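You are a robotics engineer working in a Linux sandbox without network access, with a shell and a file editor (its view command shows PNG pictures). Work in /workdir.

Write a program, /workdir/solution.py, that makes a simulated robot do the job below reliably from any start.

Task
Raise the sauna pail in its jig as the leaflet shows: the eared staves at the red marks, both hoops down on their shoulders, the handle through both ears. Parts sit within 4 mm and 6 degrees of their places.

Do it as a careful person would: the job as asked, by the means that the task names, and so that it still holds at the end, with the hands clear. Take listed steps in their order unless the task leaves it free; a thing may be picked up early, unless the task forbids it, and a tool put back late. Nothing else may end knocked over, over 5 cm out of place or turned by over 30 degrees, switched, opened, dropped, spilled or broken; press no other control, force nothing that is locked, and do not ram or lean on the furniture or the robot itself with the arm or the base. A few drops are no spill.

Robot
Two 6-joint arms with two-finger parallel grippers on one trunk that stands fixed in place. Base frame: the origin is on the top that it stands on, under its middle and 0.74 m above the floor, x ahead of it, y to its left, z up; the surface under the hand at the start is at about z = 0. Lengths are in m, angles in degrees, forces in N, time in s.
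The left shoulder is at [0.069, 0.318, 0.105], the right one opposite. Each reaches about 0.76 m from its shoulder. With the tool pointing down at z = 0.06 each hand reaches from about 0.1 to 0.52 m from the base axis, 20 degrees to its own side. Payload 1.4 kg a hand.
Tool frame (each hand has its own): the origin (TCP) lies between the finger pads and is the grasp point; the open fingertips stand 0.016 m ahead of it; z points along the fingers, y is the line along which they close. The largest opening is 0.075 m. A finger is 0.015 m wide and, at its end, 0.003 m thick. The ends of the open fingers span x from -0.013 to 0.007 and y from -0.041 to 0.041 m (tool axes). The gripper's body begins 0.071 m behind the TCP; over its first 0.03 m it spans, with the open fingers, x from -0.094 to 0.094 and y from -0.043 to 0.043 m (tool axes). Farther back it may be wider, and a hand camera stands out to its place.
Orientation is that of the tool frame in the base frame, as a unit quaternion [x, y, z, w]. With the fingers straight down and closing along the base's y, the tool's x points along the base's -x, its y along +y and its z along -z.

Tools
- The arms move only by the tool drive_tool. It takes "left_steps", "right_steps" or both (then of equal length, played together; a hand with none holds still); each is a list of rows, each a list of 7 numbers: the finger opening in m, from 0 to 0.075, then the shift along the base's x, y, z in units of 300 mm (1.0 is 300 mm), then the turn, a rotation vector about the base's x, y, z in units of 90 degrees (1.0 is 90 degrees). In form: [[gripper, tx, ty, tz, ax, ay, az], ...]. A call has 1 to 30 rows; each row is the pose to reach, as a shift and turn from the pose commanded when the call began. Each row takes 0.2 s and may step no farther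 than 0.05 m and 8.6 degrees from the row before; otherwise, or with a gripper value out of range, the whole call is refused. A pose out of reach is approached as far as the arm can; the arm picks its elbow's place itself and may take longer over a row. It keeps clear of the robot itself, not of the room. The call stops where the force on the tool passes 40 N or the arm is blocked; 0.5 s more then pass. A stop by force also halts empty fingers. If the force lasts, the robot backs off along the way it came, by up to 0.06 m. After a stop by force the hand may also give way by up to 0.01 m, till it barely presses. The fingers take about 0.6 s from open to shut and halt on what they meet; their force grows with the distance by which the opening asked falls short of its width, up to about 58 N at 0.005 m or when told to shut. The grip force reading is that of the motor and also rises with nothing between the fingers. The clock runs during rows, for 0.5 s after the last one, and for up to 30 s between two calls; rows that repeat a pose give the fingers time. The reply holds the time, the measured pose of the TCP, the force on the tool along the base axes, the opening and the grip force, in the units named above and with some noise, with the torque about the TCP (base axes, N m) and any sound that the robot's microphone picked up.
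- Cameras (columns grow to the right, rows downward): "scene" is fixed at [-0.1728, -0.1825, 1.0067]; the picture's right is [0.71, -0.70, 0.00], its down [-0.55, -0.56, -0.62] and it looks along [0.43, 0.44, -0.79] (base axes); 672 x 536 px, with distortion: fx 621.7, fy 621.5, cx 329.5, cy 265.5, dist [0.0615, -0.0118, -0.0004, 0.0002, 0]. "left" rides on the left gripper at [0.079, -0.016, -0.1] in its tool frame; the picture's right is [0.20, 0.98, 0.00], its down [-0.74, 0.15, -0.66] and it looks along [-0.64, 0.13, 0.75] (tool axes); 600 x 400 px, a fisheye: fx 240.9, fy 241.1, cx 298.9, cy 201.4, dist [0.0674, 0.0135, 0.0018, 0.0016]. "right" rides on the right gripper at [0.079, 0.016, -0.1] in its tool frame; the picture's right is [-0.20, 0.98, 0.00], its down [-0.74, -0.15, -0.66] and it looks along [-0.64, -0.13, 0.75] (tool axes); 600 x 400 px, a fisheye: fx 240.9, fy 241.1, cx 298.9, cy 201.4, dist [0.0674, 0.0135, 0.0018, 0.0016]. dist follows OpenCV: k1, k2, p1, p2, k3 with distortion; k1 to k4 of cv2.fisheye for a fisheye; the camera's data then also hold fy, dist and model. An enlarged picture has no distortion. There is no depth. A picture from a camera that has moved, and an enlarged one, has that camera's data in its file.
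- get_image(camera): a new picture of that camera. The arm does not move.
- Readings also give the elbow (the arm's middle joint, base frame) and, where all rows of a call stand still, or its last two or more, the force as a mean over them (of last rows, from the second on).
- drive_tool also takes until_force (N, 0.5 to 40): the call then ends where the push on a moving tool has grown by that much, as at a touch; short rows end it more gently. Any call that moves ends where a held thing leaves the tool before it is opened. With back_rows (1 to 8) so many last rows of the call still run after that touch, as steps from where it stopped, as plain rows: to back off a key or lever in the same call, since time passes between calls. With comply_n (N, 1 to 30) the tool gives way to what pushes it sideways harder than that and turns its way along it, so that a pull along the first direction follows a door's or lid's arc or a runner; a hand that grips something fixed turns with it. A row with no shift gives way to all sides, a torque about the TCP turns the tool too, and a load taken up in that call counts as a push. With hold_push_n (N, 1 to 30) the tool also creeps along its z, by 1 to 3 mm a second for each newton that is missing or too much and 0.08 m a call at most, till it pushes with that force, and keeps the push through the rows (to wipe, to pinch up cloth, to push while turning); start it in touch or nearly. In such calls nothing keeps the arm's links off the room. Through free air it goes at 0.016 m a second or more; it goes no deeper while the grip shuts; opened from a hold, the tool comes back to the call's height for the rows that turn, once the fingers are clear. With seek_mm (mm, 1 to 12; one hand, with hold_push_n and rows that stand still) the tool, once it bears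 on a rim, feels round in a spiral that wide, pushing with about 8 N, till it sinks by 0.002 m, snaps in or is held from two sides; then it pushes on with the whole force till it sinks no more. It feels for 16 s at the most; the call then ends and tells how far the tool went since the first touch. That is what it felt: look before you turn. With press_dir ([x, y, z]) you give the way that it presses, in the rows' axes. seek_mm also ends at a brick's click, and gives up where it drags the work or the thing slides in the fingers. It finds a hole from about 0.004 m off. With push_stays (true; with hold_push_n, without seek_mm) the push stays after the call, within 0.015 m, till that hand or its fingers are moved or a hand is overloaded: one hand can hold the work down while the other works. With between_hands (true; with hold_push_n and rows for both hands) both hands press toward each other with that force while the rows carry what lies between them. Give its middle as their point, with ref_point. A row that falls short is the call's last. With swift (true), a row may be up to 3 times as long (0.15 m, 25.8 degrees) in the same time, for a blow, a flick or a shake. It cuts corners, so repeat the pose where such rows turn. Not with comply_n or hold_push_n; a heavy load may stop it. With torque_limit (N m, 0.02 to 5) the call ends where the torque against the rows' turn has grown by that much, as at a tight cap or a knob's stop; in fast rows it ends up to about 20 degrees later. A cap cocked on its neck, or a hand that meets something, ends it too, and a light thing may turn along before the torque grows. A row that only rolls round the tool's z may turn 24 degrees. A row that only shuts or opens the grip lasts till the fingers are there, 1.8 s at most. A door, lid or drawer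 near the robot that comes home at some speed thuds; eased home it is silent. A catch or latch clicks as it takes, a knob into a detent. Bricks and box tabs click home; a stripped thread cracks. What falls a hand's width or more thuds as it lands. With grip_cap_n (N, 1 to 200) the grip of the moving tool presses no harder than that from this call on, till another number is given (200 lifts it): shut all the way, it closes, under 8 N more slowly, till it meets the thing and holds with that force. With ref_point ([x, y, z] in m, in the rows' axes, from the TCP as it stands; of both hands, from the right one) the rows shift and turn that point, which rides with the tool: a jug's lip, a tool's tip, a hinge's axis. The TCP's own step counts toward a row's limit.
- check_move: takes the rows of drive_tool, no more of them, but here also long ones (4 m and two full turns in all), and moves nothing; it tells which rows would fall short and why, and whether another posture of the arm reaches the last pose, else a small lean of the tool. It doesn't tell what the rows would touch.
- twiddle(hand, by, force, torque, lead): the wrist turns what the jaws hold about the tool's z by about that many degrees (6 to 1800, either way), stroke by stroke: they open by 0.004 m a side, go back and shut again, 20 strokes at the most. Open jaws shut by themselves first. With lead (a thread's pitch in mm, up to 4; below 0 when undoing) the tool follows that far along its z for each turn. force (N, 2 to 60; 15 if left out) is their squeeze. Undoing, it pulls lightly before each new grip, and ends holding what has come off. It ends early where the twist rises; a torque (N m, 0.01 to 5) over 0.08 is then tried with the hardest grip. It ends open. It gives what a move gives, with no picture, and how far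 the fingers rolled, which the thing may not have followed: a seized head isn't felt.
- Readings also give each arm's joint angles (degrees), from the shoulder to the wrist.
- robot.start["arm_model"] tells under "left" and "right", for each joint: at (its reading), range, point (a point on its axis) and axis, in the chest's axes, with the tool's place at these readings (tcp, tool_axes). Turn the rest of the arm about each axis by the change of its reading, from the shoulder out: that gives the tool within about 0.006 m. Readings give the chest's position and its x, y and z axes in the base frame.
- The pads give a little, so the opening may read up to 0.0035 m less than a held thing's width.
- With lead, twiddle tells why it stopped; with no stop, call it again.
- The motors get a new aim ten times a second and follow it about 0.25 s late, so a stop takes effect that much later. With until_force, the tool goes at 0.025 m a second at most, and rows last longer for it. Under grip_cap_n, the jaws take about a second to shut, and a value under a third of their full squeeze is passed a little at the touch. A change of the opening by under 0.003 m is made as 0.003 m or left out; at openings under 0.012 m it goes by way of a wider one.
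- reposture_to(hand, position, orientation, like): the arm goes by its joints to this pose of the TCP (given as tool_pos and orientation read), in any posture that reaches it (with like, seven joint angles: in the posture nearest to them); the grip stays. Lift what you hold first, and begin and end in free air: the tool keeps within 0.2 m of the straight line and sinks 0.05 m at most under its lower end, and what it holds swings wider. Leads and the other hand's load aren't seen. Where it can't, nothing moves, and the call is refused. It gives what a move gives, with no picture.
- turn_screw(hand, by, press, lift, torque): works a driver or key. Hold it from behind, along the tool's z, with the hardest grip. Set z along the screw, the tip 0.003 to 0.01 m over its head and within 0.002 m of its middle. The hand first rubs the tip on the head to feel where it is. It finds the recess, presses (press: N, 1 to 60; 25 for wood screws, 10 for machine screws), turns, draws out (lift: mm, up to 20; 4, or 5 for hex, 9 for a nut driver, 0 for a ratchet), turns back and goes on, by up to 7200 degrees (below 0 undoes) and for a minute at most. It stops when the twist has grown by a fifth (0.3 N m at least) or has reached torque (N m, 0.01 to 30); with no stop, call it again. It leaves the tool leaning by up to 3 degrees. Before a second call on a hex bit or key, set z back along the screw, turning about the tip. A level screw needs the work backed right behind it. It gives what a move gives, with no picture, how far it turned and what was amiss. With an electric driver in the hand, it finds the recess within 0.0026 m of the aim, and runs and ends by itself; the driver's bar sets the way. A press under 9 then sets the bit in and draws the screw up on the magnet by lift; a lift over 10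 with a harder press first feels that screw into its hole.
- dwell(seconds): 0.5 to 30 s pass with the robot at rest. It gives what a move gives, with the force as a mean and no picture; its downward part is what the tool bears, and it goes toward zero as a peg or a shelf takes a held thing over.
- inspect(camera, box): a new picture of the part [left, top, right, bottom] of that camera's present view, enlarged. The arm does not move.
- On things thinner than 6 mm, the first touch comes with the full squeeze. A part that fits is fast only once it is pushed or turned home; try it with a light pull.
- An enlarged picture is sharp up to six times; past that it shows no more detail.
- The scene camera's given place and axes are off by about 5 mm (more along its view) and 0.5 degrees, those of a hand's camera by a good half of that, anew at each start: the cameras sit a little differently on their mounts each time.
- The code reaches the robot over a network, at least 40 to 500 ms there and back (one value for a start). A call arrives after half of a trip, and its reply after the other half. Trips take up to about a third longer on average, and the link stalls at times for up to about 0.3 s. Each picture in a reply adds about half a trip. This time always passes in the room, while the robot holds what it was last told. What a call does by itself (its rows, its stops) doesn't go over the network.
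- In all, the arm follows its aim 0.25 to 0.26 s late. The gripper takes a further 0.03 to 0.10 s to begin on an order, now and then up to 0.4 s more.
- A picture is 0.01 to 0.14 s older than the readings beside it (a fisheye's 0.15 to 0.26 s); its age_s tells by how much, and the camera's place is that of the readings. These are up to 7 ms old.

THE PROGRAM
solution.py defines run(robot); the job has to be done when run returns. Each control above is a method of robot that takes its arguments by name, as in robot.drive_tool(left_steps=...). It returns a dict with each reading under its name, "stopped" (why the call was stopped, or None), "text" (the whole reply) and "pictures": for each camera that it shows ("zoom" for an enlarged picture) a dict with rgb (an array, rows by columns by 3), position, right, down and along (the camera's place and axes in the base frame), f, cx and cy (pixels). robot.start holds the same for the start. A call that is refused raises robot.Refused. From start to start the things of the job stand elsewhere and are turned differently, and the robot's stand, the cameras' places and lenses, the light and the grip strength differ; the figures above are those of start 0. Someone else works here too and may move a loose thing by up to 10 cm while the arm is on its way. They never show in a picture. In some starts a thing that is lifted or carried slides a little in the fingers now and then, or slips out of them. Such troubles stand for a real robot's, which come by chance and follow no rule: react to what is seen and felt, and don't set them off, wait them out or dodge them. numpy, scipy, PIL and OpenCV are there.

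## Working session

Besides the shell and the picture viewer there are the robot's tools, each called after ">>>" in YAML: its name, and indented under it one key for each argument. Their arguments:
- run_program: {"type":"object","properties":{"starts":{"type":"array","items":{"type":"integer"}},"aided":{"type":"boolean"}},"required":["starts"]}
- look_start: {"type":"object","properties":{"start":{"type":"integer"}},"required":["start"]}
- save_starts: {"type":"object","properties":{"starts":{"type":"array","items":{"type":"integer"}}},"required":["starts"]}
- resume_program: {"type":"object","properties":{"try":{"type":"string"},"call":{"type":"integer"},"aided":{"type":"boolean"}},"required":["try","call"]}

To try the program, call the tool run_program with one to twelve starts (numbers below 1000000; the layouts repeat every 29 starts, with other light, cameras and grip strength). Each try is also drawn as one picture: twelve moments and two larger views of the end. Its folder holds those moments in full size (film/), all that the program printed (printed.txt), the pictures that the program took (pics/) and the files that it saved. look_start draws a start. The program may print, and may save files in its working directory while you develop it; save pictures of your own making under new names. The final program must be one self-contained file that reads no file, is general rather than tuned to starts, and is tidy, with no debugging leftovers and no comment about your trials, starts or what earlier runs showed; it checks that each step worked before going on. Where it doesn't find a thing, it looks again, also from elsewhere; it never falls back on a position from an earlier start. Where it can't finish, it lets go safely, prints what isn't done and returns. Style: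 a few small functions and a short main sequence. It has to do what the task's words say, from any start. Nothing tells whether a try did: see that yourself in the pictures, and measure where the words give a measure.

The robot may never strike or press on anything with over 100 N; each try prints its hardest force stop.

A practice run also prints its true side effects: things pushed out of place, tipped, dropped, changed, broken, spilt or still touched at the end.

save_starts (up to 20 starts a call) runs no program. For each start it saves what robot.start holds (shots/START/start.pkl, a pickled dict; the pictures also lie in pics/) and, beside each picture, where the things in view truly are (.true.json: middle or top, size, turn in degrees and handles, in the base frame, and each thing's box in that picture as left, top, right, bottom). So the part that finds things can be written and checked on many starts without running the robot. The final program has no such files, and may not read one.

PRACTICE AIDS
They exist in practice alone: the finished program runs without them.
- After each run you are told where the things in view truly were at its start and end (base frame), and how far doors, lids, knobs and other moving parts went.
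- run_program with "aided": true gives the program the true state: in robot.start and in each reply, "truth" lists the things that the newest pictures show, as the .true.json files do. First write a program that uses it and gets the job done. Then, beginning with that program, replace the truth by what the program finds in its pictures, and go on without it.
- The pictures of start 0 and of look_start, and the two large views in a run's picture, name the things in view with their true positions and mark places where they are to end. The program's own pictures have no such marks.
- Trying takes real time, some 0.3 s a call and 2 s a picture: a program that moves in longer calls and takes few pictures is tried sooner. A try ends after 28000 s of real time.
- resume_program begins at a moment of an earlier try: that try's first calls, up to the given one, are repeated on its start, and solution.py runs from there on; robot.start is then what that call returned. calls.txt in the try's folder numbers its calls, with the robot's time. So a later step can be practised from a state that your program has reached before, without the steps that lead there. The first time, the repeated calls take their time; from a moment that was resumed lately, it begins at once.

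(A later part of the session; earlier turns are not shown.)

```bash
cd /workdir; cat src/g_job.py
```

```text
# ---------------------------------------------------------------- handling

LOOSE = (0.4, 0.7, 0.4, 1.2, 0.15, 1.5)    # how a piece may shift and turn in the tool's frame
FIRM = (0.4, 0.3, 0.4, 0.5, 0.15, 0.4)     # the same for a stave, once it has been seen there
SLIDE = np.array([3, 0, 3, 0, 3, 0])


def backed(arm, pose, distance):
    """A pose of the tool drawn back upward, in the plane between the fingers."""
    across = pose[:3, 1]
    return reachable(arm, frame(*distance * unit((0, 0, 1) - across * across[2])) @ pose)


def pick(cell, piece, grasp, back, lift):
    """Grasp a piece, given the tool's pose in the piece's frame, and lift it."""
    arm = cell.arm
    cell.set_fingers(piece.width + 16)
    cell.travel(backed(arm, piece.pose @ grasp, back))
    confirm(cell, piece, 0.45)
    arm.settle(backed(arm, piece.pose @ grasp, back), tolerance=3)
    with arm.way_back():
        arm.glide(piece.pose @ grasp, stride=5)
        arm.settle(piece.pose @ grasp, tolerance=1.2)
        confirm(cell, piece, 0.4)
        require(near(arm.pose(), piece.pose @ grasp, 6, 6), f"the fingers are not round the {piece.name}")
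        cell.set_fingers(0)
        if abs(arm.width - piece.width) > 4:
            cell.set_fingers(piece.width + 16)
            raise Trouble(f"the {piece.name} is not in the fingers")
    cell.look()
    cell.parts.remove(piece)
    cell.held, cell.source, cell.play, cell.width = piece, piece.pose, LOOSE, arm.width
    cell.grip = piece.pose = inv(arm.pose()) @ piece.pose
    if piece in cell.staves:                              # the pads hold a stave in their own plane
        cell.grip = piece.pose = frame(*offset(cell.grip @ grasp, np.eye(4)) * (SLIDE > 0)) @ inv(grasp)
    arm.line(over(cell, cell.source, 0, 0, lift) @ inv(piece.pose))
    carried(cell)
    if piece in cell.staves:
        cell.grip, cell.play = piece.pose, FIRM
    arm.line(over(cell, cell.source, 0, 0, lift) @ inv(piece.pose))


def over(cell, place, *shift):
    """A pose of the held piece that is shifted from a place, and leans if it has to."""
    return reachable(cell.arm, place @ frame(*shift), cell.held.pose)


def holding(cell):
    """Whether a piece is still between the fingers."""
    if cell.held and cell.arm.width < cell.width / 2:
        cell.held.pose = cell.arm.pose() @ cell.held.pose
        cell.fallen, cell.held = cell.held, None
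    return cell.held is not None


def carried(cell):
    """Look at the held piece again, which may have slid in the fingers; its pose in the jig's frame."""
    piece = cell.held
    require(holding(cell), f"the {piece.name} slipped out of the fingers")
    cell.look()
    views, tool = [cell.view], cell.arm.pose()
    if piece in cell.staves and cell.overview(apply(tool @ piece.pose, piece.middle)):
        views.insert(0, cell.view)                        # the hand's camera sees staves only edge-on
    for cell.view in views:
        share, steady = cell.measure(piece, cell.grip, cell.play, 100)
        guesses = [cell.grip @ frame(z=-depth) for depth in range(0, 25, 6) if share]
        slid_share, slid = best_of(cell.measure(piece, guess, cell.play + SLIDE, 100) for guess in guesses)
        if slid_share > max(0.45, share) + 0.1:
            cell.grip = piece.pose = steady = slid
    if share > FOUND:
        piece.pose = steady
    return tool @ piece.pose


def lower(cell, seat, height, out=0):
    """Lower the held piece onto its seat; where it catches on an edge, try again a little aside."""
    arm, piece = cell.arm, cell.held
    for x, y in ((0, 0), (1.2, 0), (0.6, 1.5), (-1, 0), (0.6, -1.5)):
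        carried(cell)
        above, low = over(cell, seat, out + x, y, height), seat @ frame(out / 2 + x, y, 3)
        arm.settle(above, piece.pose, (1, 1, 0.5, 1.2, 1.2, 1))
        if near(carried(cell), above, 3, 2.5):
            arm.line(low @ inv(piece.pose), 2, False)
            if near(carried(cell), low, 4, 3):
                return arm.line(raised(seat, -1) @ inv(piece.pose), 2, False)
            arm.glide(above, piece.pose, 4)
    raise Trouble(f"the {piece.name} does not go down")


def let_go(cell, opening, up, aside=0):
    """Open the fingers and draw them back."""
    piece, arm = cell.held, cell.arm
    piece.pose, cell.held = arm.pose() @ piece.pose, None
    cell.parts.append(piece)
    cell.set_fingers(opening)
    arm.line(reachable(arm, frame(0, aside, up) @ arm.pose()))


# ---------------------------------------------------------------- the job

# For each stave: its slot, its place round the jig, and the grasp (side, tilt, shift, height).
STAVES = [(4, 90, -1, 38, 4, 145), (9, 270, 1, 45, 8, 145),
          (0, 126, -1, 40, -7, 122), (6, 234, 1, 42, -9, 123), (5, 198, -1, -5, 0, 113), (2, 162, -1, 25, -5, 123),
          (1, 54, -1, 0, -8, 119), (3, 18, -1, 15, 0, 113), (7, 306, 1, 0, 0, 119), (8, 342, 1, 25, -5, 123)]
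# A hoop's way over the ears (shift along them, height, tilt): tilted, it is hooked over one ear first.
HOOKING = [(-4, 228, 6), (-4, 216, 6), (-4, 199, 6), (3, 199, 6), (2, 189, 0), (0, 178, 0), (0, 150, 0)]
TIP, HANDLE_GRASP = frame(y=180), frame(y=6, ry=-30) @ frame(z=1, rz=-90) @ DOWN


def place_bottom(cell):
    arm, bottom = cell.arm, cell.bottom
    seats = [frame(z=PLATFORM, rz=turn) for turn in range(0, 360, 36)]

    def room(grasp, *places):
        return max(cell.room(place @ grasp, 38, [bottom]) for place in places) - 0.2 * grasp[2, 2]
    if not holding(cell):
        find(cell, bottom)
        grasps = [inv(bottom.pose) @ looking(arm, *bottom.pose[:3, 3] + (0, 0, 38), lean, 0, swing)
                  for lean in range(10, 51, 10) for swing in range(-42, 43, 7)]
        grasps = sorted(grasps, key=lambda grasp: -room(grasp, bottom.pose))[:12]
        pick(cell, bottom, max(grasps, key=lambda grasp: room(grasp, bottom.pose) + room(grasp, *seats)), 45, 40)
    seat = max(seats, key=lambda place: room(inv(bottom.pose), place))
    cell.travel(raised(seat, 25) @ inv(bottom.pose))
    with arm.way_back():
        for height in (6, 1):
            carried(cell)
            arm.line(raised(seat, height) @ inv(bottom.pose))
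            arm.settle(raised(seat, height), bottom.pose, (1, 1, 0.6, 0.7, 0.7, 0.8), 0.45)
        require(near(carried(cell), seat, 3, 2), "the bottom does not go down")
    let_go(cell, 36, 45)
    confirm(cell, bottom, 0.45)
    require(near(bottom.pose, seat, 1.3, 1.3), "the bottom is off its seat")


def place_stave(cell, slot, angle, side, tilt, shift, height):
    arm, stave, eared = cell.arm, cell.staves[slot], height > STAVE_TOP
    seat, spread = frame(rz=angle) @ frame(INSIDE + 0.2, 0, FLOOR), (1, 1, 1, 1, 1, 2)
    if holding(cell):                                     # after trouble, show it to the scene camera
        arm.line(reachable(arm, raised(arm.pose(), 20)))
        cell.look(*SHOWING)
        carried(cell)
    else:
        if stave not in cell.parts:
            places = [stave.pose, in_rack(slot), seat]
            require(next(sightings(cell, stave, spread, places), None) is not None, f"the {stave.name} was not found")
            cell.parts.append(stave)
        pick(cell, stave, frame(3.8, shift * side, height, rz=90 * side) @ DOWN @ frame(ry=-tilt), 25 if eared else 15, 27)
    cell.travel(over(cell, seat, 12, 0, 28) @ inv(stave.pose))
    carried(cell)
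    arm.settle(over(cell, seat, 5, 0, 23), stave.pose, (1, 1, 0.5, 1.2, 1.2, 1), 1)
    lower(cell, seat, 20, 1)
    let_go(cell, 20, 30 if eared else 22)
    poses = sightings(cell, stave, spread, [seat, stave.pose])
    require(any(near(pose, seat, 3, 4) for pose in poses), f"the {stave.name} is off its seat")


def place_hoop(cell, which, release):
    arm, hoop = cell.arm, cell.hoops[which]
    aside = RNG.uniform(-1.5, 1.5) if holding(cell) else 0          # a further try takes a slightly other way
    if not holding(cell):
        if hoop is cell.fallen and hoop not in cell.parts:
            if norm(hoop.pose[:2, 3]) < 25:
                return cell.parts.append(hoop)                      # it slipped out over the staves
            spot_fallen(cell, hoop)
        find(cell, hoop)
        pinch = frame(hoop.inner + 0.9, 6, hoop.height + 4.5, rz=-90) @ DOWN @ frame(ry=-38)
        poses = [hoop.pose @ frame(rz=turn) for turn in range(0, 360, 15)]
        hoop.pose = max(poses, key=lambda pose: cell.room(pose @ pinch, 18, [hoop]))
        pick(cell, hoop, pinch, 25, 30)
    way = [frame(aside, y, z, rx=tilt) @ frame(rz=145) for y, z, tilt in (*HOOKING, (0, release + 12, 0))]
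    cell.travel(way[0] @ inv(hoop.pose), 12)
    with arm.way_back():
        for pose in way[1:]:
            carried(cell)
            arm.glide(pose, hoop.pose)
            if pose is way[1]:
                arm.settle(pose, hoop.pose, (1, 1, 0.4, 1, 1, 0.1), 0.5)
        lower(cell, frame(z=release, rz=145), 12)
    let_go(cell, 6, 35)


def seat_hoop(cell, which, shoulder):
    """A hoop falls the last of its way; if it hangs, press it down with the fingertips below either ear."""
    arm, hoop, seat = cell.arm, cell.hoops[which], frame(z=shoulder)
    poses = sightings(cell, hoop, (0.5, 0.5, 3, 1, 1, 0.01), [raised(seat, z) for z in range(0, 64, 8)], PAIL_VIEWS)
    if any(near(pose, seat, 3.5, 3) for pose in poses):
        return
    cell.set_fingers(0)
    for side in cell.ears:
        tip = frame(0, side * (hoop.inner - 0.5), shoulder + hoop.height, rx=-side * 32) @ frame(ry=-31)
        tool = tip @ frame(0, side * 3, 16) @ DOWN
        above = raised(tool, hoop.pose[2, 3] - shoulder + 12)
        cell.travel(frame(y=side * 8) @ above)
        cell.look()
        arm.settle(above)
        arm.line(raised(tool, -1), 3, False)
        arm.line(frame(y=side * 8) @ above)
    raise Trouble(f"the {hoop.name} was not down")


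@contextlib.contextmanager
def onlooker(cell):
    """Bring the right hand's camera level with the ears for a while; gives its picture."""
    start, base = cell.robot.start, cell.arm.base
    home = frame(*np.multiply(start["right_tool_pos"], 1000))
    home[:3, :3] = Rotation.from_quat(start["right_orientation"]).as_matrix()
    step = offset(inv(base) @ frame(185, -370, 205, rz=72) @ frame(ry=-55) @ frame(rz=10) @ DOWN, home) / ROW

    def move(way):
        rows = [[0.075, *(way * step * min(1, i / 22)).tolist()] for i in range(1, 26)]
        require(not cell.robot.drive_tool(right_steps=rows)["stopped"], "the right arm was stopped")
    move(1)
    try:
        view = cell.picture("right")
        require(cell.align(view, view.world @ inv(base), cell.jig, (10, 10, 10, 3, 3, 3)), "the right camera does not find the jig")
        yield view
    finally:
        move(-1)


def hole(ear):
    return apply(ear.pose, np.array([3.5, 0, HOLE]))


def ear_line(cell):
    """The frame over the jig's middle whose y axis runs through the ears' holes."""
    first, way = hole(cell.ears[-1]), unit(hole(cell.ears[1]) - hole(cell.ears[-1]))
    return frame(*first - way * first[1] / way[1], *np.degrees(np.cross((0, 1, 0), way)))


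def locate_ear(cell, side):
    """Find an eared stave, which may have tipped inward over the bottom's edge."""
    pivot = frame(rz=90 * side) @ frame(INSIDE, 0, FLOOR + 21)
    guesses = [pivot @ frame(ry=-lean) @ frame(z=-21) for lean in (0, 2, 4, 6)]
    return cell.locate(cell.ears[side], (0.5, 1, 0.3, 0.5, 1, 1), 0.5, guesses)


def aim_handle(cell, wide, side, y):
    """Bring the handle's tip before an ear's hole, as the left camera and an enlarged right picture show them."""
    arm, handle, ear = cell.arm, cell.handle, cell.ears[side]
    for _ in range(5):
        require(holding(cell), "the handle slipped out of the fingers")
        cell.look()
        cell.locate(handle, (3, 1, 0.05, 0.01, 0.02, 1.5))
        cell.enlarge("right", wide, hole(ear) - (0, 0, 10), 45, ear, (0.1, 0.1, 0.1, 0.6, 0.6, 0.3))
        share, pose = best_of(cell.measure(handle, handle.pose, (0.3, 0.3, 1.6 * k, 0.01, k, 0.5)) for k in (0.6, 2.5))
        handle.pose = pose if share > 0.45 else handle.pose
        cell.locate(cell.ears[1], (0.1, 1.5, 0.3, 0.7, 0.05, 0.3), 0.55)
        goal = ear_line(cell) @ frame(y=y)
        if share > 0.45 and near(arm.pose() @ handle.pose @ TIP, goal, 1.3, 2):
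            return
        arm.settle(goal, handle.pose @ TIP, (1, 0.7, 1, 2, 0.3, 2), 0.6)
    raise Trouble("the handle's tip is not seen before the hole")


def place_handle(cell):
    arm, handle = cell.arm, cell.handle
    cell.look(*PAIL_VIEWS[0])
    for side in cell.ears:
        locate_ear(cell, side)
    if not holding(cell):
        find(cell, handle)
        pick(cell, handle, HANDLE_GRASP, 30, 40)
    cell.travel(ear_line(cell) @ frame(y=-90) @ inv(handle.pose @ TIP), 12)
    with onlooker(cell) as wide, arm.way_back():
        for side, before, beyond in ((-1, -79, 56), (1, 60, 86)):
            aim_handle(cell, wide, side, before)
            arm.glide(ear_line(cell) @ frame(y=beyond), handle.pose @ TIP)
    arm.settle(ear_line(cell) @ frame(y=86), handle.pose @ TIP, (0.5, 0.7, 0.5, 1, 0.1, 1), 1.2)
    let_go(cell, 26, 0, -25)


def straddle(side, inner, outer):
    """The opening and the tool's pose with one fingertip over the handle and one at its end, this far out."""
    opening = min(75, (outer - inner) / np.cos(np.radians(21)))
    fingertip = frame(z=FLOOR + HOLE, ry=-43 - 9 * side) @ frame(0, side * inner, 11.5, rx=-21 * side)
    return opening, fingertip @ frame(0, side * opening / 2, 16) @ DOWN


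def right_ear(cell, side, inner, outer):
    """Take an ear's inner face and the handle's end, now this far out, past their places and back to them."""
    arm, home = cell.arm, np.array([INSIDE - 6.5, 89.5])
    stages = np.linspace((inner - 13, outer + 4), home + 3, 4)
    opening, pose = straddle(side, *stages[0])
    cell.set_fingers(opening)
    cell.travel(pose @ frame(z=-25))
    cell.look()
    arm.settle(pose @ frame(z=-25), tolerance=1.5)
    for tips in (*stages, home + 7.5, home + 3, home):
        opening, pose = straddle(side, *tips)
        arm.line(pose)
        arm.settle(pose, weights=(0.5, 1, 0.7, 0.7, 0.3, 0.3), tolerance=0.9)
        if opening < arm.opening - 1:
            cell.set_fingers(opening)
            cell.look()
    cell.set_fingers(opening + 14)
    arm.line(pose @ frame(z=-25))


def true_handle(cell):
    """Sliding the handle drags the ears along: right them, and centre it between them."""
    handle = cell.handle
    handle.edges = handle.edges[abs(handle.edges[:, 1] - 90) > 60]      # only its ends tell where it lies
    for allowed in (1.2, 1.6, 2, 2.3, 2.5):
        cell.look(*HANDLE_VIEW)
        require(all([locate_ear(cell, side) for side in cell.ears]), "the ears are not seen")
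        guesses = [ear_line(cell) @ frame(y=y) for y in range(-97, -83, 3)]
        require(cell.locate(handle, (0.7, 1.2, 0.5, 0.3, 0.01, 0.3), 0.5, guesses), "the handle is not seen in the ears")
        shift = handle.pose[1, 3] + 90
        faces = {side: abs(hole(ear)[1]) - 3.5 for side, ear in cell.ears.items()}
        if min(faces.values()) > INSIDE - 1.6 * allowed and abs(shift) < allowed:
            return
        side = max(faces, key=lambda s: s * shift - 2 * faces[s])
        right_ear(cell, side, faces[side], 90 + side * shift)
    raise Trouble("the handle does not lie midway in upright ears")


def put_back(cell):
    """Set a held piece down where it was taken from."""
    if holding(cell):
        cell.travel(over(cell, cell.source, 0, 0, 30) @ inv(cell.held.pose))
        lower(cell, cell.source, 26)
        let_go(cell, cell.held.width + 12, 30)


STEPS = [("finding the jig", find_station), ("looking round", calibrate_arm), ("the bottom", place_bottom),
         *[(f"the stave at {plan[1]} degrees", place_stave, *plan) for plan in STAVES],
         ("the broad hoop", place_hoop, 0, 99.5), ("its seat", seat_hoop, 0, 44),
         ("the narrow hoop", place_hoop, 1, 134), ("its seat", seat_hoop, 1, 104),
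         ("the handle", place_handle), ("its centring", true_handle)]


def persist(cell, step, *arguments):
    """Do a step, trying again after trouble; whether it was done."""
    for _ in range(5):
        try:
            step(cell, *arguments)
            return True
        except (Trouble, cell.robot.Refused) as trouble:
            print("Trouble:", trouble)
            cell.arm.read(cell.robot.dwell(seconds=1))
    return False


def run(robot):
    cell = Cell(robot)
    for done, (_, *step) in enumerate(STEPS):
        if not persist(cell, *step):
            persist(cell, put_back)
            persist(cell, Cell.look, *HANDLE_VIEW)
            print("Not done:", ", ".join(name for name, *_ in STEPS[done:]))
            return
    print("The pail is raised.")
```

```bash
cd /workdir; cat src/d_arm.py src/e_cell.py
```

```text
# ---------------------------------------------------------------- the arm

JOINTS = [0, 1, 3, 4, 5, 6]
BACKLASH = np.array([0.15, 0.03, 0, 0.05, 0.07, 0.05])
FRICTION = np.array([0.4, 0.85, 0.8, 0.6, 0.7, 0.5])      # how far an aim leads a moving joint
LOAD = np.array([0, 3, 0, 0, 0, 0])                       # how that grows per metre of the hand's lever
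LEAD_RANGE = (-1.2, -2.2, -1.8, -3.2, -1.6, -1.3), (1, 2.2, 1.4, 1.4, 1.5, 1.4)
SAG = np.array([0, 0.5, 0, 4, 12, 4])                     # degrees per metre of the hand's lever
STRIDE = np.array([7, 8, 7, 5, 5, 3])                     # about the mm that a degree moves the hand
ROW = np.array([300, 300, 300, 90, 90, 90])


class Arm:
    """The left arm: its kinematics, its errors and a servo that works against joint friction.

    The errors are those of the base's pose, the joints' zeros, their sag and the camera's mount.
    """

    def __init__(self, robot, base):
        start, model = robot.start, robot.start["arm_model"]["left"]
        self.robot, self.base = robot, base
        self.zero, self.limits = np.array(model["at"])[JOINTS], np.array(model["range"])[JOINTS].T
        self.limits[0, 2] = 25                            # the elbow is never stretched out
        self.pivots = 1000 * (np.array(model["point"])[JOINTS] + start["chest position"])
        self.axes = unit(np.array(model["axis"])[JOINTS])
        self.tool = frame(*1000 * np.add(model["tcp"], start["chest position"]))
        self.tool[:3, :3] = np.linalg.multi_dot(np.linalg.svd(np.transpose(model["tool_axes"]))[::2])
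        self.error = np.zeros(24)
        self.cov = np.diag(np.square([15, 15, 6, 1, 1, 1, 1, 1, 1, 1.2, 2, 2,
                                      0.01, 1, 1, 3, 4, 4, 2.3, 2.3, 2.3, 0.25, 0.25, 0.25]))
        self.lead = np.array([-FRICTION, FRICTION])
        self.aim, self.opening = self.tool, 75
        self.motor, self.slack = self.zero, np.zeros(6)
        self.read(start)

    def chain(self, q):
        """The tool's pose and the joints' axes and pivots in the base frame, by the drawing."""
        pose, axes, pivots = np.eye(4), [], []
        for axis, pivot, angle in zip(self.axes, self.pivots, q - self.zero):
            axes.append(pose[:3, :3] @ axis)
            pivots.append(apply(pose, pivot))
            step = frame(0, 0, 0, *axis * angle)
            step[:3, 3] = pivot - step[:3, :3] @ pivot
            pose = pose @ step
        return pose @ self.tool, axes, np.array(pivots)

    def nominal(self, q):
        """The tool's pose in the base frame by the drawing, and its Jacobian."""
        pose, axes, pivots = self.chain(q)
        return pose, np.c_[np.radians(np.cross(axes, pose[:3, 3] - pivots)), axes].T

    def spine(self, q):
        """Points along the middle of the arm, from above the shoulder to the wrist."""
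        pivots = apply(frame(*self.error[:6]) @ self.base, self.chain(q)[2])
        return np.linspace(pivots[1:-1], pivots[2:], 9).transpose(1, 0, 2).reshape(-1, 3)[5:]

    def levers(self, q):
        """The lever, in metres, with which the hand's weight pulls on each joint."""
        pose, slopes = self.nominal(q)
        return -(np.degrees(slopes[2]) + np.cross(slopes[3:].T, pose[:3, :3] @ (-35, 0, -90))[:, 2]) / 1000

    def pose(self, q=None, change=0):
        """The tool's true pose, now or at the joint angles q, with the errors changed by so much."""
        q, error = self.q if q is None else q, self.error + change
        bent = q + error[6:12] + (SAG + error[12:18]) * self.levers(q)
        return frame(*error[:6]) @ self.base @ self.nominal(bent)[0]

    def mount(self, change=0):
        return MOUNT @ frame(*(self.error + change)[18:])

    def slopes(self, q):
        return np.kron(np.eye(2), self.base[:3, :3]) @ self.nominal(q)[1]

    def solve(self, goal, q=None):
        """The joint angles for a pose of the tool, or None where it is out of reach."""
        if q is None:
            local = inv(self.base) @ goal
            bearing = np.degrees(np.arctan2(*(local[:3, 3] - self.pivots[0])[1::-1]))
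            roll = np.degrees(np.arctan2(-local[0, 1], local[1, 1])) - bearing
            q = np.array([-bearing, 20, 80, 70, 90, (roll + 180) % 360 - 180])
        for _ in range(25):
            miss = offset(goal, self.pose(q))
            if norm(miss) < 0.02:
                return q if self.leeway(q) > 1 else None
            step = np.linalg.solve(self.slopes(q), miss)
            q = q + step * min(1, 20 / abs(step).max())
        return None

    def leeway(self, q):
        return min((q - self.limits[0]).min(), (self.limits[1] - q).min())

    def read(self, reply):
        """Take in the readings; the tool's position refines the rounded joint angles."""
        motor = np.array(reply["left_joint angles"])[JOINTS]
        pose, slopes = self.nominal(motor)
        miss, slopes = 1000 * np.array(reply["left_tool_pos"]) - pose[:3, 3], slopes[:3]
        motor += slopes.T @ np.linalg.solve(slopes @ slopes.T + 8 * np.eye(3), miss)
        self.slack = np.clip(self.slack + (self.motor - motor) / 0.15, -1, 1)
        self.motor, self.q = motor, motor + BACKLASH * self.slack
        self.width, self.force = 1000 * reply["left_opening"], np.array(reply["left_contact_force"])

    def drive(self, aims, **options):
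        """Command these joint angles one after the other, as rows of poses."""
        poses = [self.aim]
        for aim in aims:
            last, step = poses[-1], offset(self.nominal(aim)[0], poses[-1])
            count = int(max(norm(step[:3]) / 45, norm(step[3:]) / 8)) + 1
            poses += [moved(last, step * (i + 1) / count) for i in range(count)]
        for first in range(1, len(poses), 30):
            rows = [[self.opening / 1000, *(offset(p, self.aim) / ROW).tolist()] for p in poses[first:first + 30]]
            reply = self.robot.drive_tool(left_steps=rows, **options)
            self.aim = poses[first + len(rows) - 1]
            self.read(reply)
            if reply["stopped"]:
                self.aim = self.nominal(self.motor)[0]
                return require(abs(self.motor - aims[-1]).max() < 5, "the arm was stopped: " + reply["stopped"])

    def follow(self, path, learn=True):
        """Drive through joint angles; each aim leads its joint by what friction takes."""
        ways = np.clip(np.diff([self.q, *path], axis=0) / 0.03, -1, 1)
        friction = (self.lead[1] - self.lead[0]) / 2 + LOAD * (self.levers(path[-1]) - 0.25)
        aims = np.clip(path + self.lead.mean(0) + ways * friction, *self.limits + [[0.3], [-0.3]])
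        self.drive([*aims, aims[-1]])
        driven = np.flatnonzero(abs(ways[-1]) == 1)
        if len(path) > 1:
            self.slack[driven] = -ways[-1, driven]
            self.q = self.motor + BACKLASH * self.slack
        if learn:
            self.lead[(ways[-1, driven] > 0).astype(int), driven] += np.clip((path[-1] - self.q)[driven], -0.5, 0.5) / 2
            self.lead = np.clip(self.lead, *LEAD_RANGE)

    def rest(self, opening=None):
        """Stand with no pull on the joints, and set the fingers' opening."""
        self.opening = self.opening if opening is None else opening
        self.drive([self.motor + self.lead.mean(0)] * (1 if opening is None else 5))

    def line(self, goal, stride=6, learn=True):
        """Move the tool along a straight line."""
        start, path = self.pose(), [self.q]
        step = offset(goal, start)
        count = int(norm(step * (1, 1, 1, 3, 3, 3)) / stride) + 1
        for i in range(count):
            path.append(self.solve(moved(start, step * (i + 1) / count), path[-1]))
            require(path[-1] is not None, "a pose is out of reach")
        self.follow(np.array(path[1:]), learn)

    def glide(self, goal, point=np.eye(4), stride=3):
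        """Take a frame that rides on the tool to the goal in short steps, each from where it has got to."""
        start = self.pose() @ point
        step = offset(goal, start)
        count = int(norm(step[:3]) / stride) + 1
        for i in range(count):
            target = moved(start, step * (i + 1) / count)
            self.line(target @ inv(point), np.inf)
            require(offset(target, self.pose() @ point)[:3] @ unit(step[:3]) < stride + 2, "the way is blocked")

    @contextlib.contextmanager
    def way_back(self):
        """If what follows fails, take the tool back to where it stands now."""
        start = self.pose()
        try:
            yield
        except Trouble:
            self.glide(start, stride=4)
            raise

    def settle(self, goal, point=np.eye(4), weights=(1, 1, 1, 1.5, 1.5, 1.5), tolerance=0.7):
        """Bring a frame that rides on the tool to the goal, moving as few joints as will do."""
        def miss(q):
            return weights * offset(inv(goal) @ self.pose(q) @ point, np.eye(4))

        misses = []
        for attempt in range(14):
            now = miss(self.q)
            misses.append(norm(now))
            if misses[-1] < tolerance * max(1, attempt / 4):
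                break
            require(attempt < 4 or min(misses[-3:]) < 6, "the way is blocked")
            slopes = np.transpose([100 * (miss(self.q + 0.01 * e) - now) for e in np.eye(6)])
            options = []
            for used in list(itertools.product((0, 1), repeat=6))[1:]:
                step = -np.linalg.lstsq(slopes * used, now, rcond=None)[0]
                options.append((np.sum((now + slopes @ step) ** 2) + np.sum((0.06 * slopes * used) ** 2), step))
            step = min(options, key=lambda option: option[0])[1]
            self.follow(np.array([np.clip(self.q + step, *(self.limits + [[1], [-1]]))]))
        return norm(miss(self.q))


def route(start, goal, free):
    """Joint angles from start to goal along which free(q) holds (RRT-connect, then shortcuts)."""
    def steps(a, b):
        return np.linspace(a, b, int(norm((b - a) * STRIDE) / 8) + 2)[1:]

    def grow(tree, target):
        nearest = np.argmin([norm((branch[-1] - target) * STRIDE) for branch in tree])
        way = list(itertools.takewhile(free, steps(tree[nearest][-1], target)))
        tree += [tree[nearest] + [q] for q in way[:0:-5][::-1]]
        return tree[nearest] + [target] if way and np.allclose(way[-1], target) else None

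    trees, low, high = ([[start]], [[goal]]), np.minimum(start, goal), np.maximum(start, goal)
    for attempt in range(1500):
        side = attempt % 2
        if attempt:
            spread = np.array([10, 15, 20, 25, 15, 15]) * min(2, 0.5 + attempt / 60)
            grow(trees[side], RNG.uniform(low - spread, high + spread))
        joined = grow(trees[1 - side], trees[side][-1][-1])
        if joined:
            path = trees[side][-1] + joined[-2::-1]
            path = path[::-1] if side else path
            break
    else:
        raise Trouble("no free way was found")
    path = np.vstack([start, *[steps(a, b) for a, b in zip(path, path[1:])]])
    for _ in range(25 if attempt else 0):
        i, j = sorted(RNG.choice(len(path), 2, replace=False))
        if all(map(free, RNG.permutation(steps(path[i], path[j])))):
            path = np.vstack([path[:i + 1], steps(path[i], path[j]), path[j + 1:]])
    return path[:0:-2][::-1]


# ---------------------------------------------------------------- the workplace

DOWN = frame(ry=180)
DRIFT = np.diag(np.square([0] * 6 + [0.06] * 6 + [0] * 12))
SCENE_PLAY = (0.1, 0.1, 3, 0.05, 0.05, 0.1)               # the doubt about the scene camera's pose
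GIRTH = 36                                                # the radius of the arm's links
FOUND = 0.6                                               # the share of its edges by which a thing counts as seen


def best_of(fits):
    return max(fits, key=lambda entry: entry[0], default=(0, np.eye(4)))


def looking(arm, x, y, z, lean, roll=0, swing=0):
    """A tool pose at this place that leans away from the arm's base, or swung aside from that."""
    bearing = np.degrees(np.arctan2(*((x, y, z) - apply(arm.base, arm.pivots[0]))[1::-1]))
    return frame(x, y, z, rz=bearing + swing) @ frame(ry=-lean) @ frame(rz=roll) @ DOWN


def reachable(arm, goal, point=np.eye(4)):
    """The goal for a frame that rides on the tool, leaned away from the arm's base as far as the wrist needs."""
    x, y = unit(goal[:2, 3] - apply(arm.base, arm.pivots[0])[:2])
    poses = (moved(goal, lean * np.array([0, 0, 0, y, -x, 0])) for lean in range(40))
    return next((pose for pose in poses if arm.solve(raised(pose, 5) @ inv(point)) is not None), goal)


class Cell:
    """What stands where, what the left hand holds, and the means to look and to move among it.

    The poses of the hand and of what it holds are given in the tool's frame.
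    """

    def __init__(self, robot):
        self.robot, self.arm, self.hand, self.held = robot, Arm(robot, np.eye(4)), make_hand(75), None
        self.jig, self.bottom, self.handle = make_jig(), make_bottom(), make_handle()
        self.staves = [make_stave(slot in (4, 9), in_rack(slot)) for slot in range(10)]
        self.hoops = [make_hoop("broad hoop", 78.9, 22), make_hoop("narrow hoop", 75.75, 14)]
        self.ears, self.parts = {-1: self.staves[9], 1: self.staves[4]}, [self.jig, *self.staves]
        self.shoulder = Part("shoulder", [box(-65, 65, -65, 65, -60, 130)])
        self.view = self.scene = View(robot.start["pictures"]["scene"])
        self.source = self.grip = self.play = self.width = None     # where and how the held piece was taken
        self.fallen = None

    def riders(self):
        return [(part, part.pose) for part in (self.hand, self.held) if part]

    def scenery(self, part, pose, world):
        """All things with their poses in the camera's frame; the one part takes this pose."""
        things = [(p, world @ p.pose) for p in self.parts] + [(p, self.view.tool @ at) for p, at in self.riders()]
        return [(p, at) for p, at in things if p is not part] + [(part, pose)]

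    def picture(self, camera):
        return View(self.robot.get_image(camera=camera)["pictures"][camera])

    def look(self, *viewpoint):
        """Take a picture with the hand camera and calibrate the arm on the jig in it."""
        arm = self.arm
        if viewpoint:
            self.travel(reachable(arm, looking(arm, *viewpoint)), 25)
        self.view = self.picture("left")
        self.view.tool, arm.cov = inv(arm.mount()), arm.cov + DRIFT
        return self.calibrate(self.jig, lambda z: inv(arm.pose(change=z) @ arm.mount(z)),
                              lambda pose: self.scenery(self.jig, pose, pose))

    def calibrate(self, part, place, scenery=lambda pose: []):
        arm = self.arm
        for doubt in (0, 20 * DRIFT):
            change, cov, share = fit(self.view, part, place, arm.cov + doubt, scenery)
            if share > FOUND:
                arm.error, arm.cov = arm.error + change, cov
                break
        self.view.world = inv(arm.pose() @ arm.mount())
        return share > FOUND

    def align(self, view, world, part, spread):
        """Adopt a picture of another camera, whose pose is corrected on a part that it shows."""
        self.view, view.tool = view, world @ self.arm.pose()
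        change, _, share = fit(view, part, lambda z: frame(*z) @ world @ part.pose, np.diag(np.square(spread)),
                               lambda pose: self.scenery(part, pose, pose @ inv(part.pose)))
        view.world = frame(*change) @ world
        view.tool = view.world @ self.arm.pose()
        return share > 0.45

    def enlarge(self, camera, wide, point, half, part, spread):
        """The same for an enlarged picture round a point, of a camera that has not moved since its wide one."""
        u, v = wide.project(apply(wide.world, point)).astype(int).tolist()
        close = View(self.robot.inspect(camera=camera, box=[u - half, v - half, u + half, v + half])["pictures"]["zoom"])
        return self.align(close, close.world @ wide.stated @ wide.world, part, spread)

    def overview(self, point):
        return self.enlarge("scene", self.scene, point, 110, self.jig, SCENE_PLAY)

    def measure(self, part, guess, spread, fewest=15):
        """The share of a part's edges found in the last picture, and its pose, from a guess of this spread."""
        view = self.view

        def pose(z):
            return frame(*z) @ guess if part is self.held else guess @ frame(*z)
        change, _, share = fit(view, part, lambda z: (view.tool if part is self.held else view.world) @ pose(z),
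                               np.diag(np.square(spread)), lambda at: self.scenery(part, at, view.world), fewest)
        return share, pose(change)

    def locate(self, part, spread, least=FOUND, guesses=()):
        """Correct a part's pose by the last picture, starting from it or from the guesses; whether it was seen."""
        share, pose = best_of(self.measure(part, guess, spread, 55) for guess in guesses or [part.pose])
        if share > least:
            part.pose = pose
        return share > least

    def clearance(self, q, riders, limit, skip=()):
        """How near the arm and the riders (parts with their poses in the tool's frame) come to anything."""
        pose, spine = self.arm.pose(q), self.arm.spine(q)
        parts = [part for part in self.parts if part not in skip]
        for part in parts:
            limit = part.distance(apply(inv(part.pose), spine), limit + GIRTH) - GIRTH
        for rider, place in riders:
            place = pose @ place
            limit = min(limit, (rider.wire @ place[2, :3]).min() + place[2, 3])
            for part in (*parts, self.shoulder):
                if limit > 0:
                    limit = gap(rider, place, part, part.pose, limit)
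        return limit

    def room(self, pose, opening, skip=()):
        """How well a pose of the tool, and the way up from it, keep from things and from the joints' limits."""
        total = 0
        for height in (0, 20, 45):
            q = self.arm.solve(raised(pose, height))
            if q is None:
                return -np.inf
            room = self.clearance(q, [(make_hand(opening), np.eye(4))], 30, skip)
            total -= 1 / max(0.01, min(room, 1.5 * self.arm.leeway(q)))
        return total

    def travel(self, goal, margin=10):
        """Take the tool to a pose by a way that keeps the margin, as far as the ends allow."""
        arm, riders = self.arm, self.riders()
        ends = [arm.q, arm.solve(goal)]
        require(ends[1] is not None, "a pose is out of reach")
        room = [self.clearance(q, riders, margin) for q in ends]

        def free(q):
            away = [max(0, norm((q - end) * STRIDE) - 40) for end in ends]
            need = min(margin, *[min(0.6 * r, r - 1) + 0.1 * d for r, d in zip(room, away)])
            return arm.leeway(q) > 0.5 and self.clearance(q, riders, need + 1) > need
        arm.follow(route(*ends, free))

    def set_fingers(self, opening):
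        self.arm.rest(opening)
        self.hand = make_hand(round(self.arm.width, 1))
```

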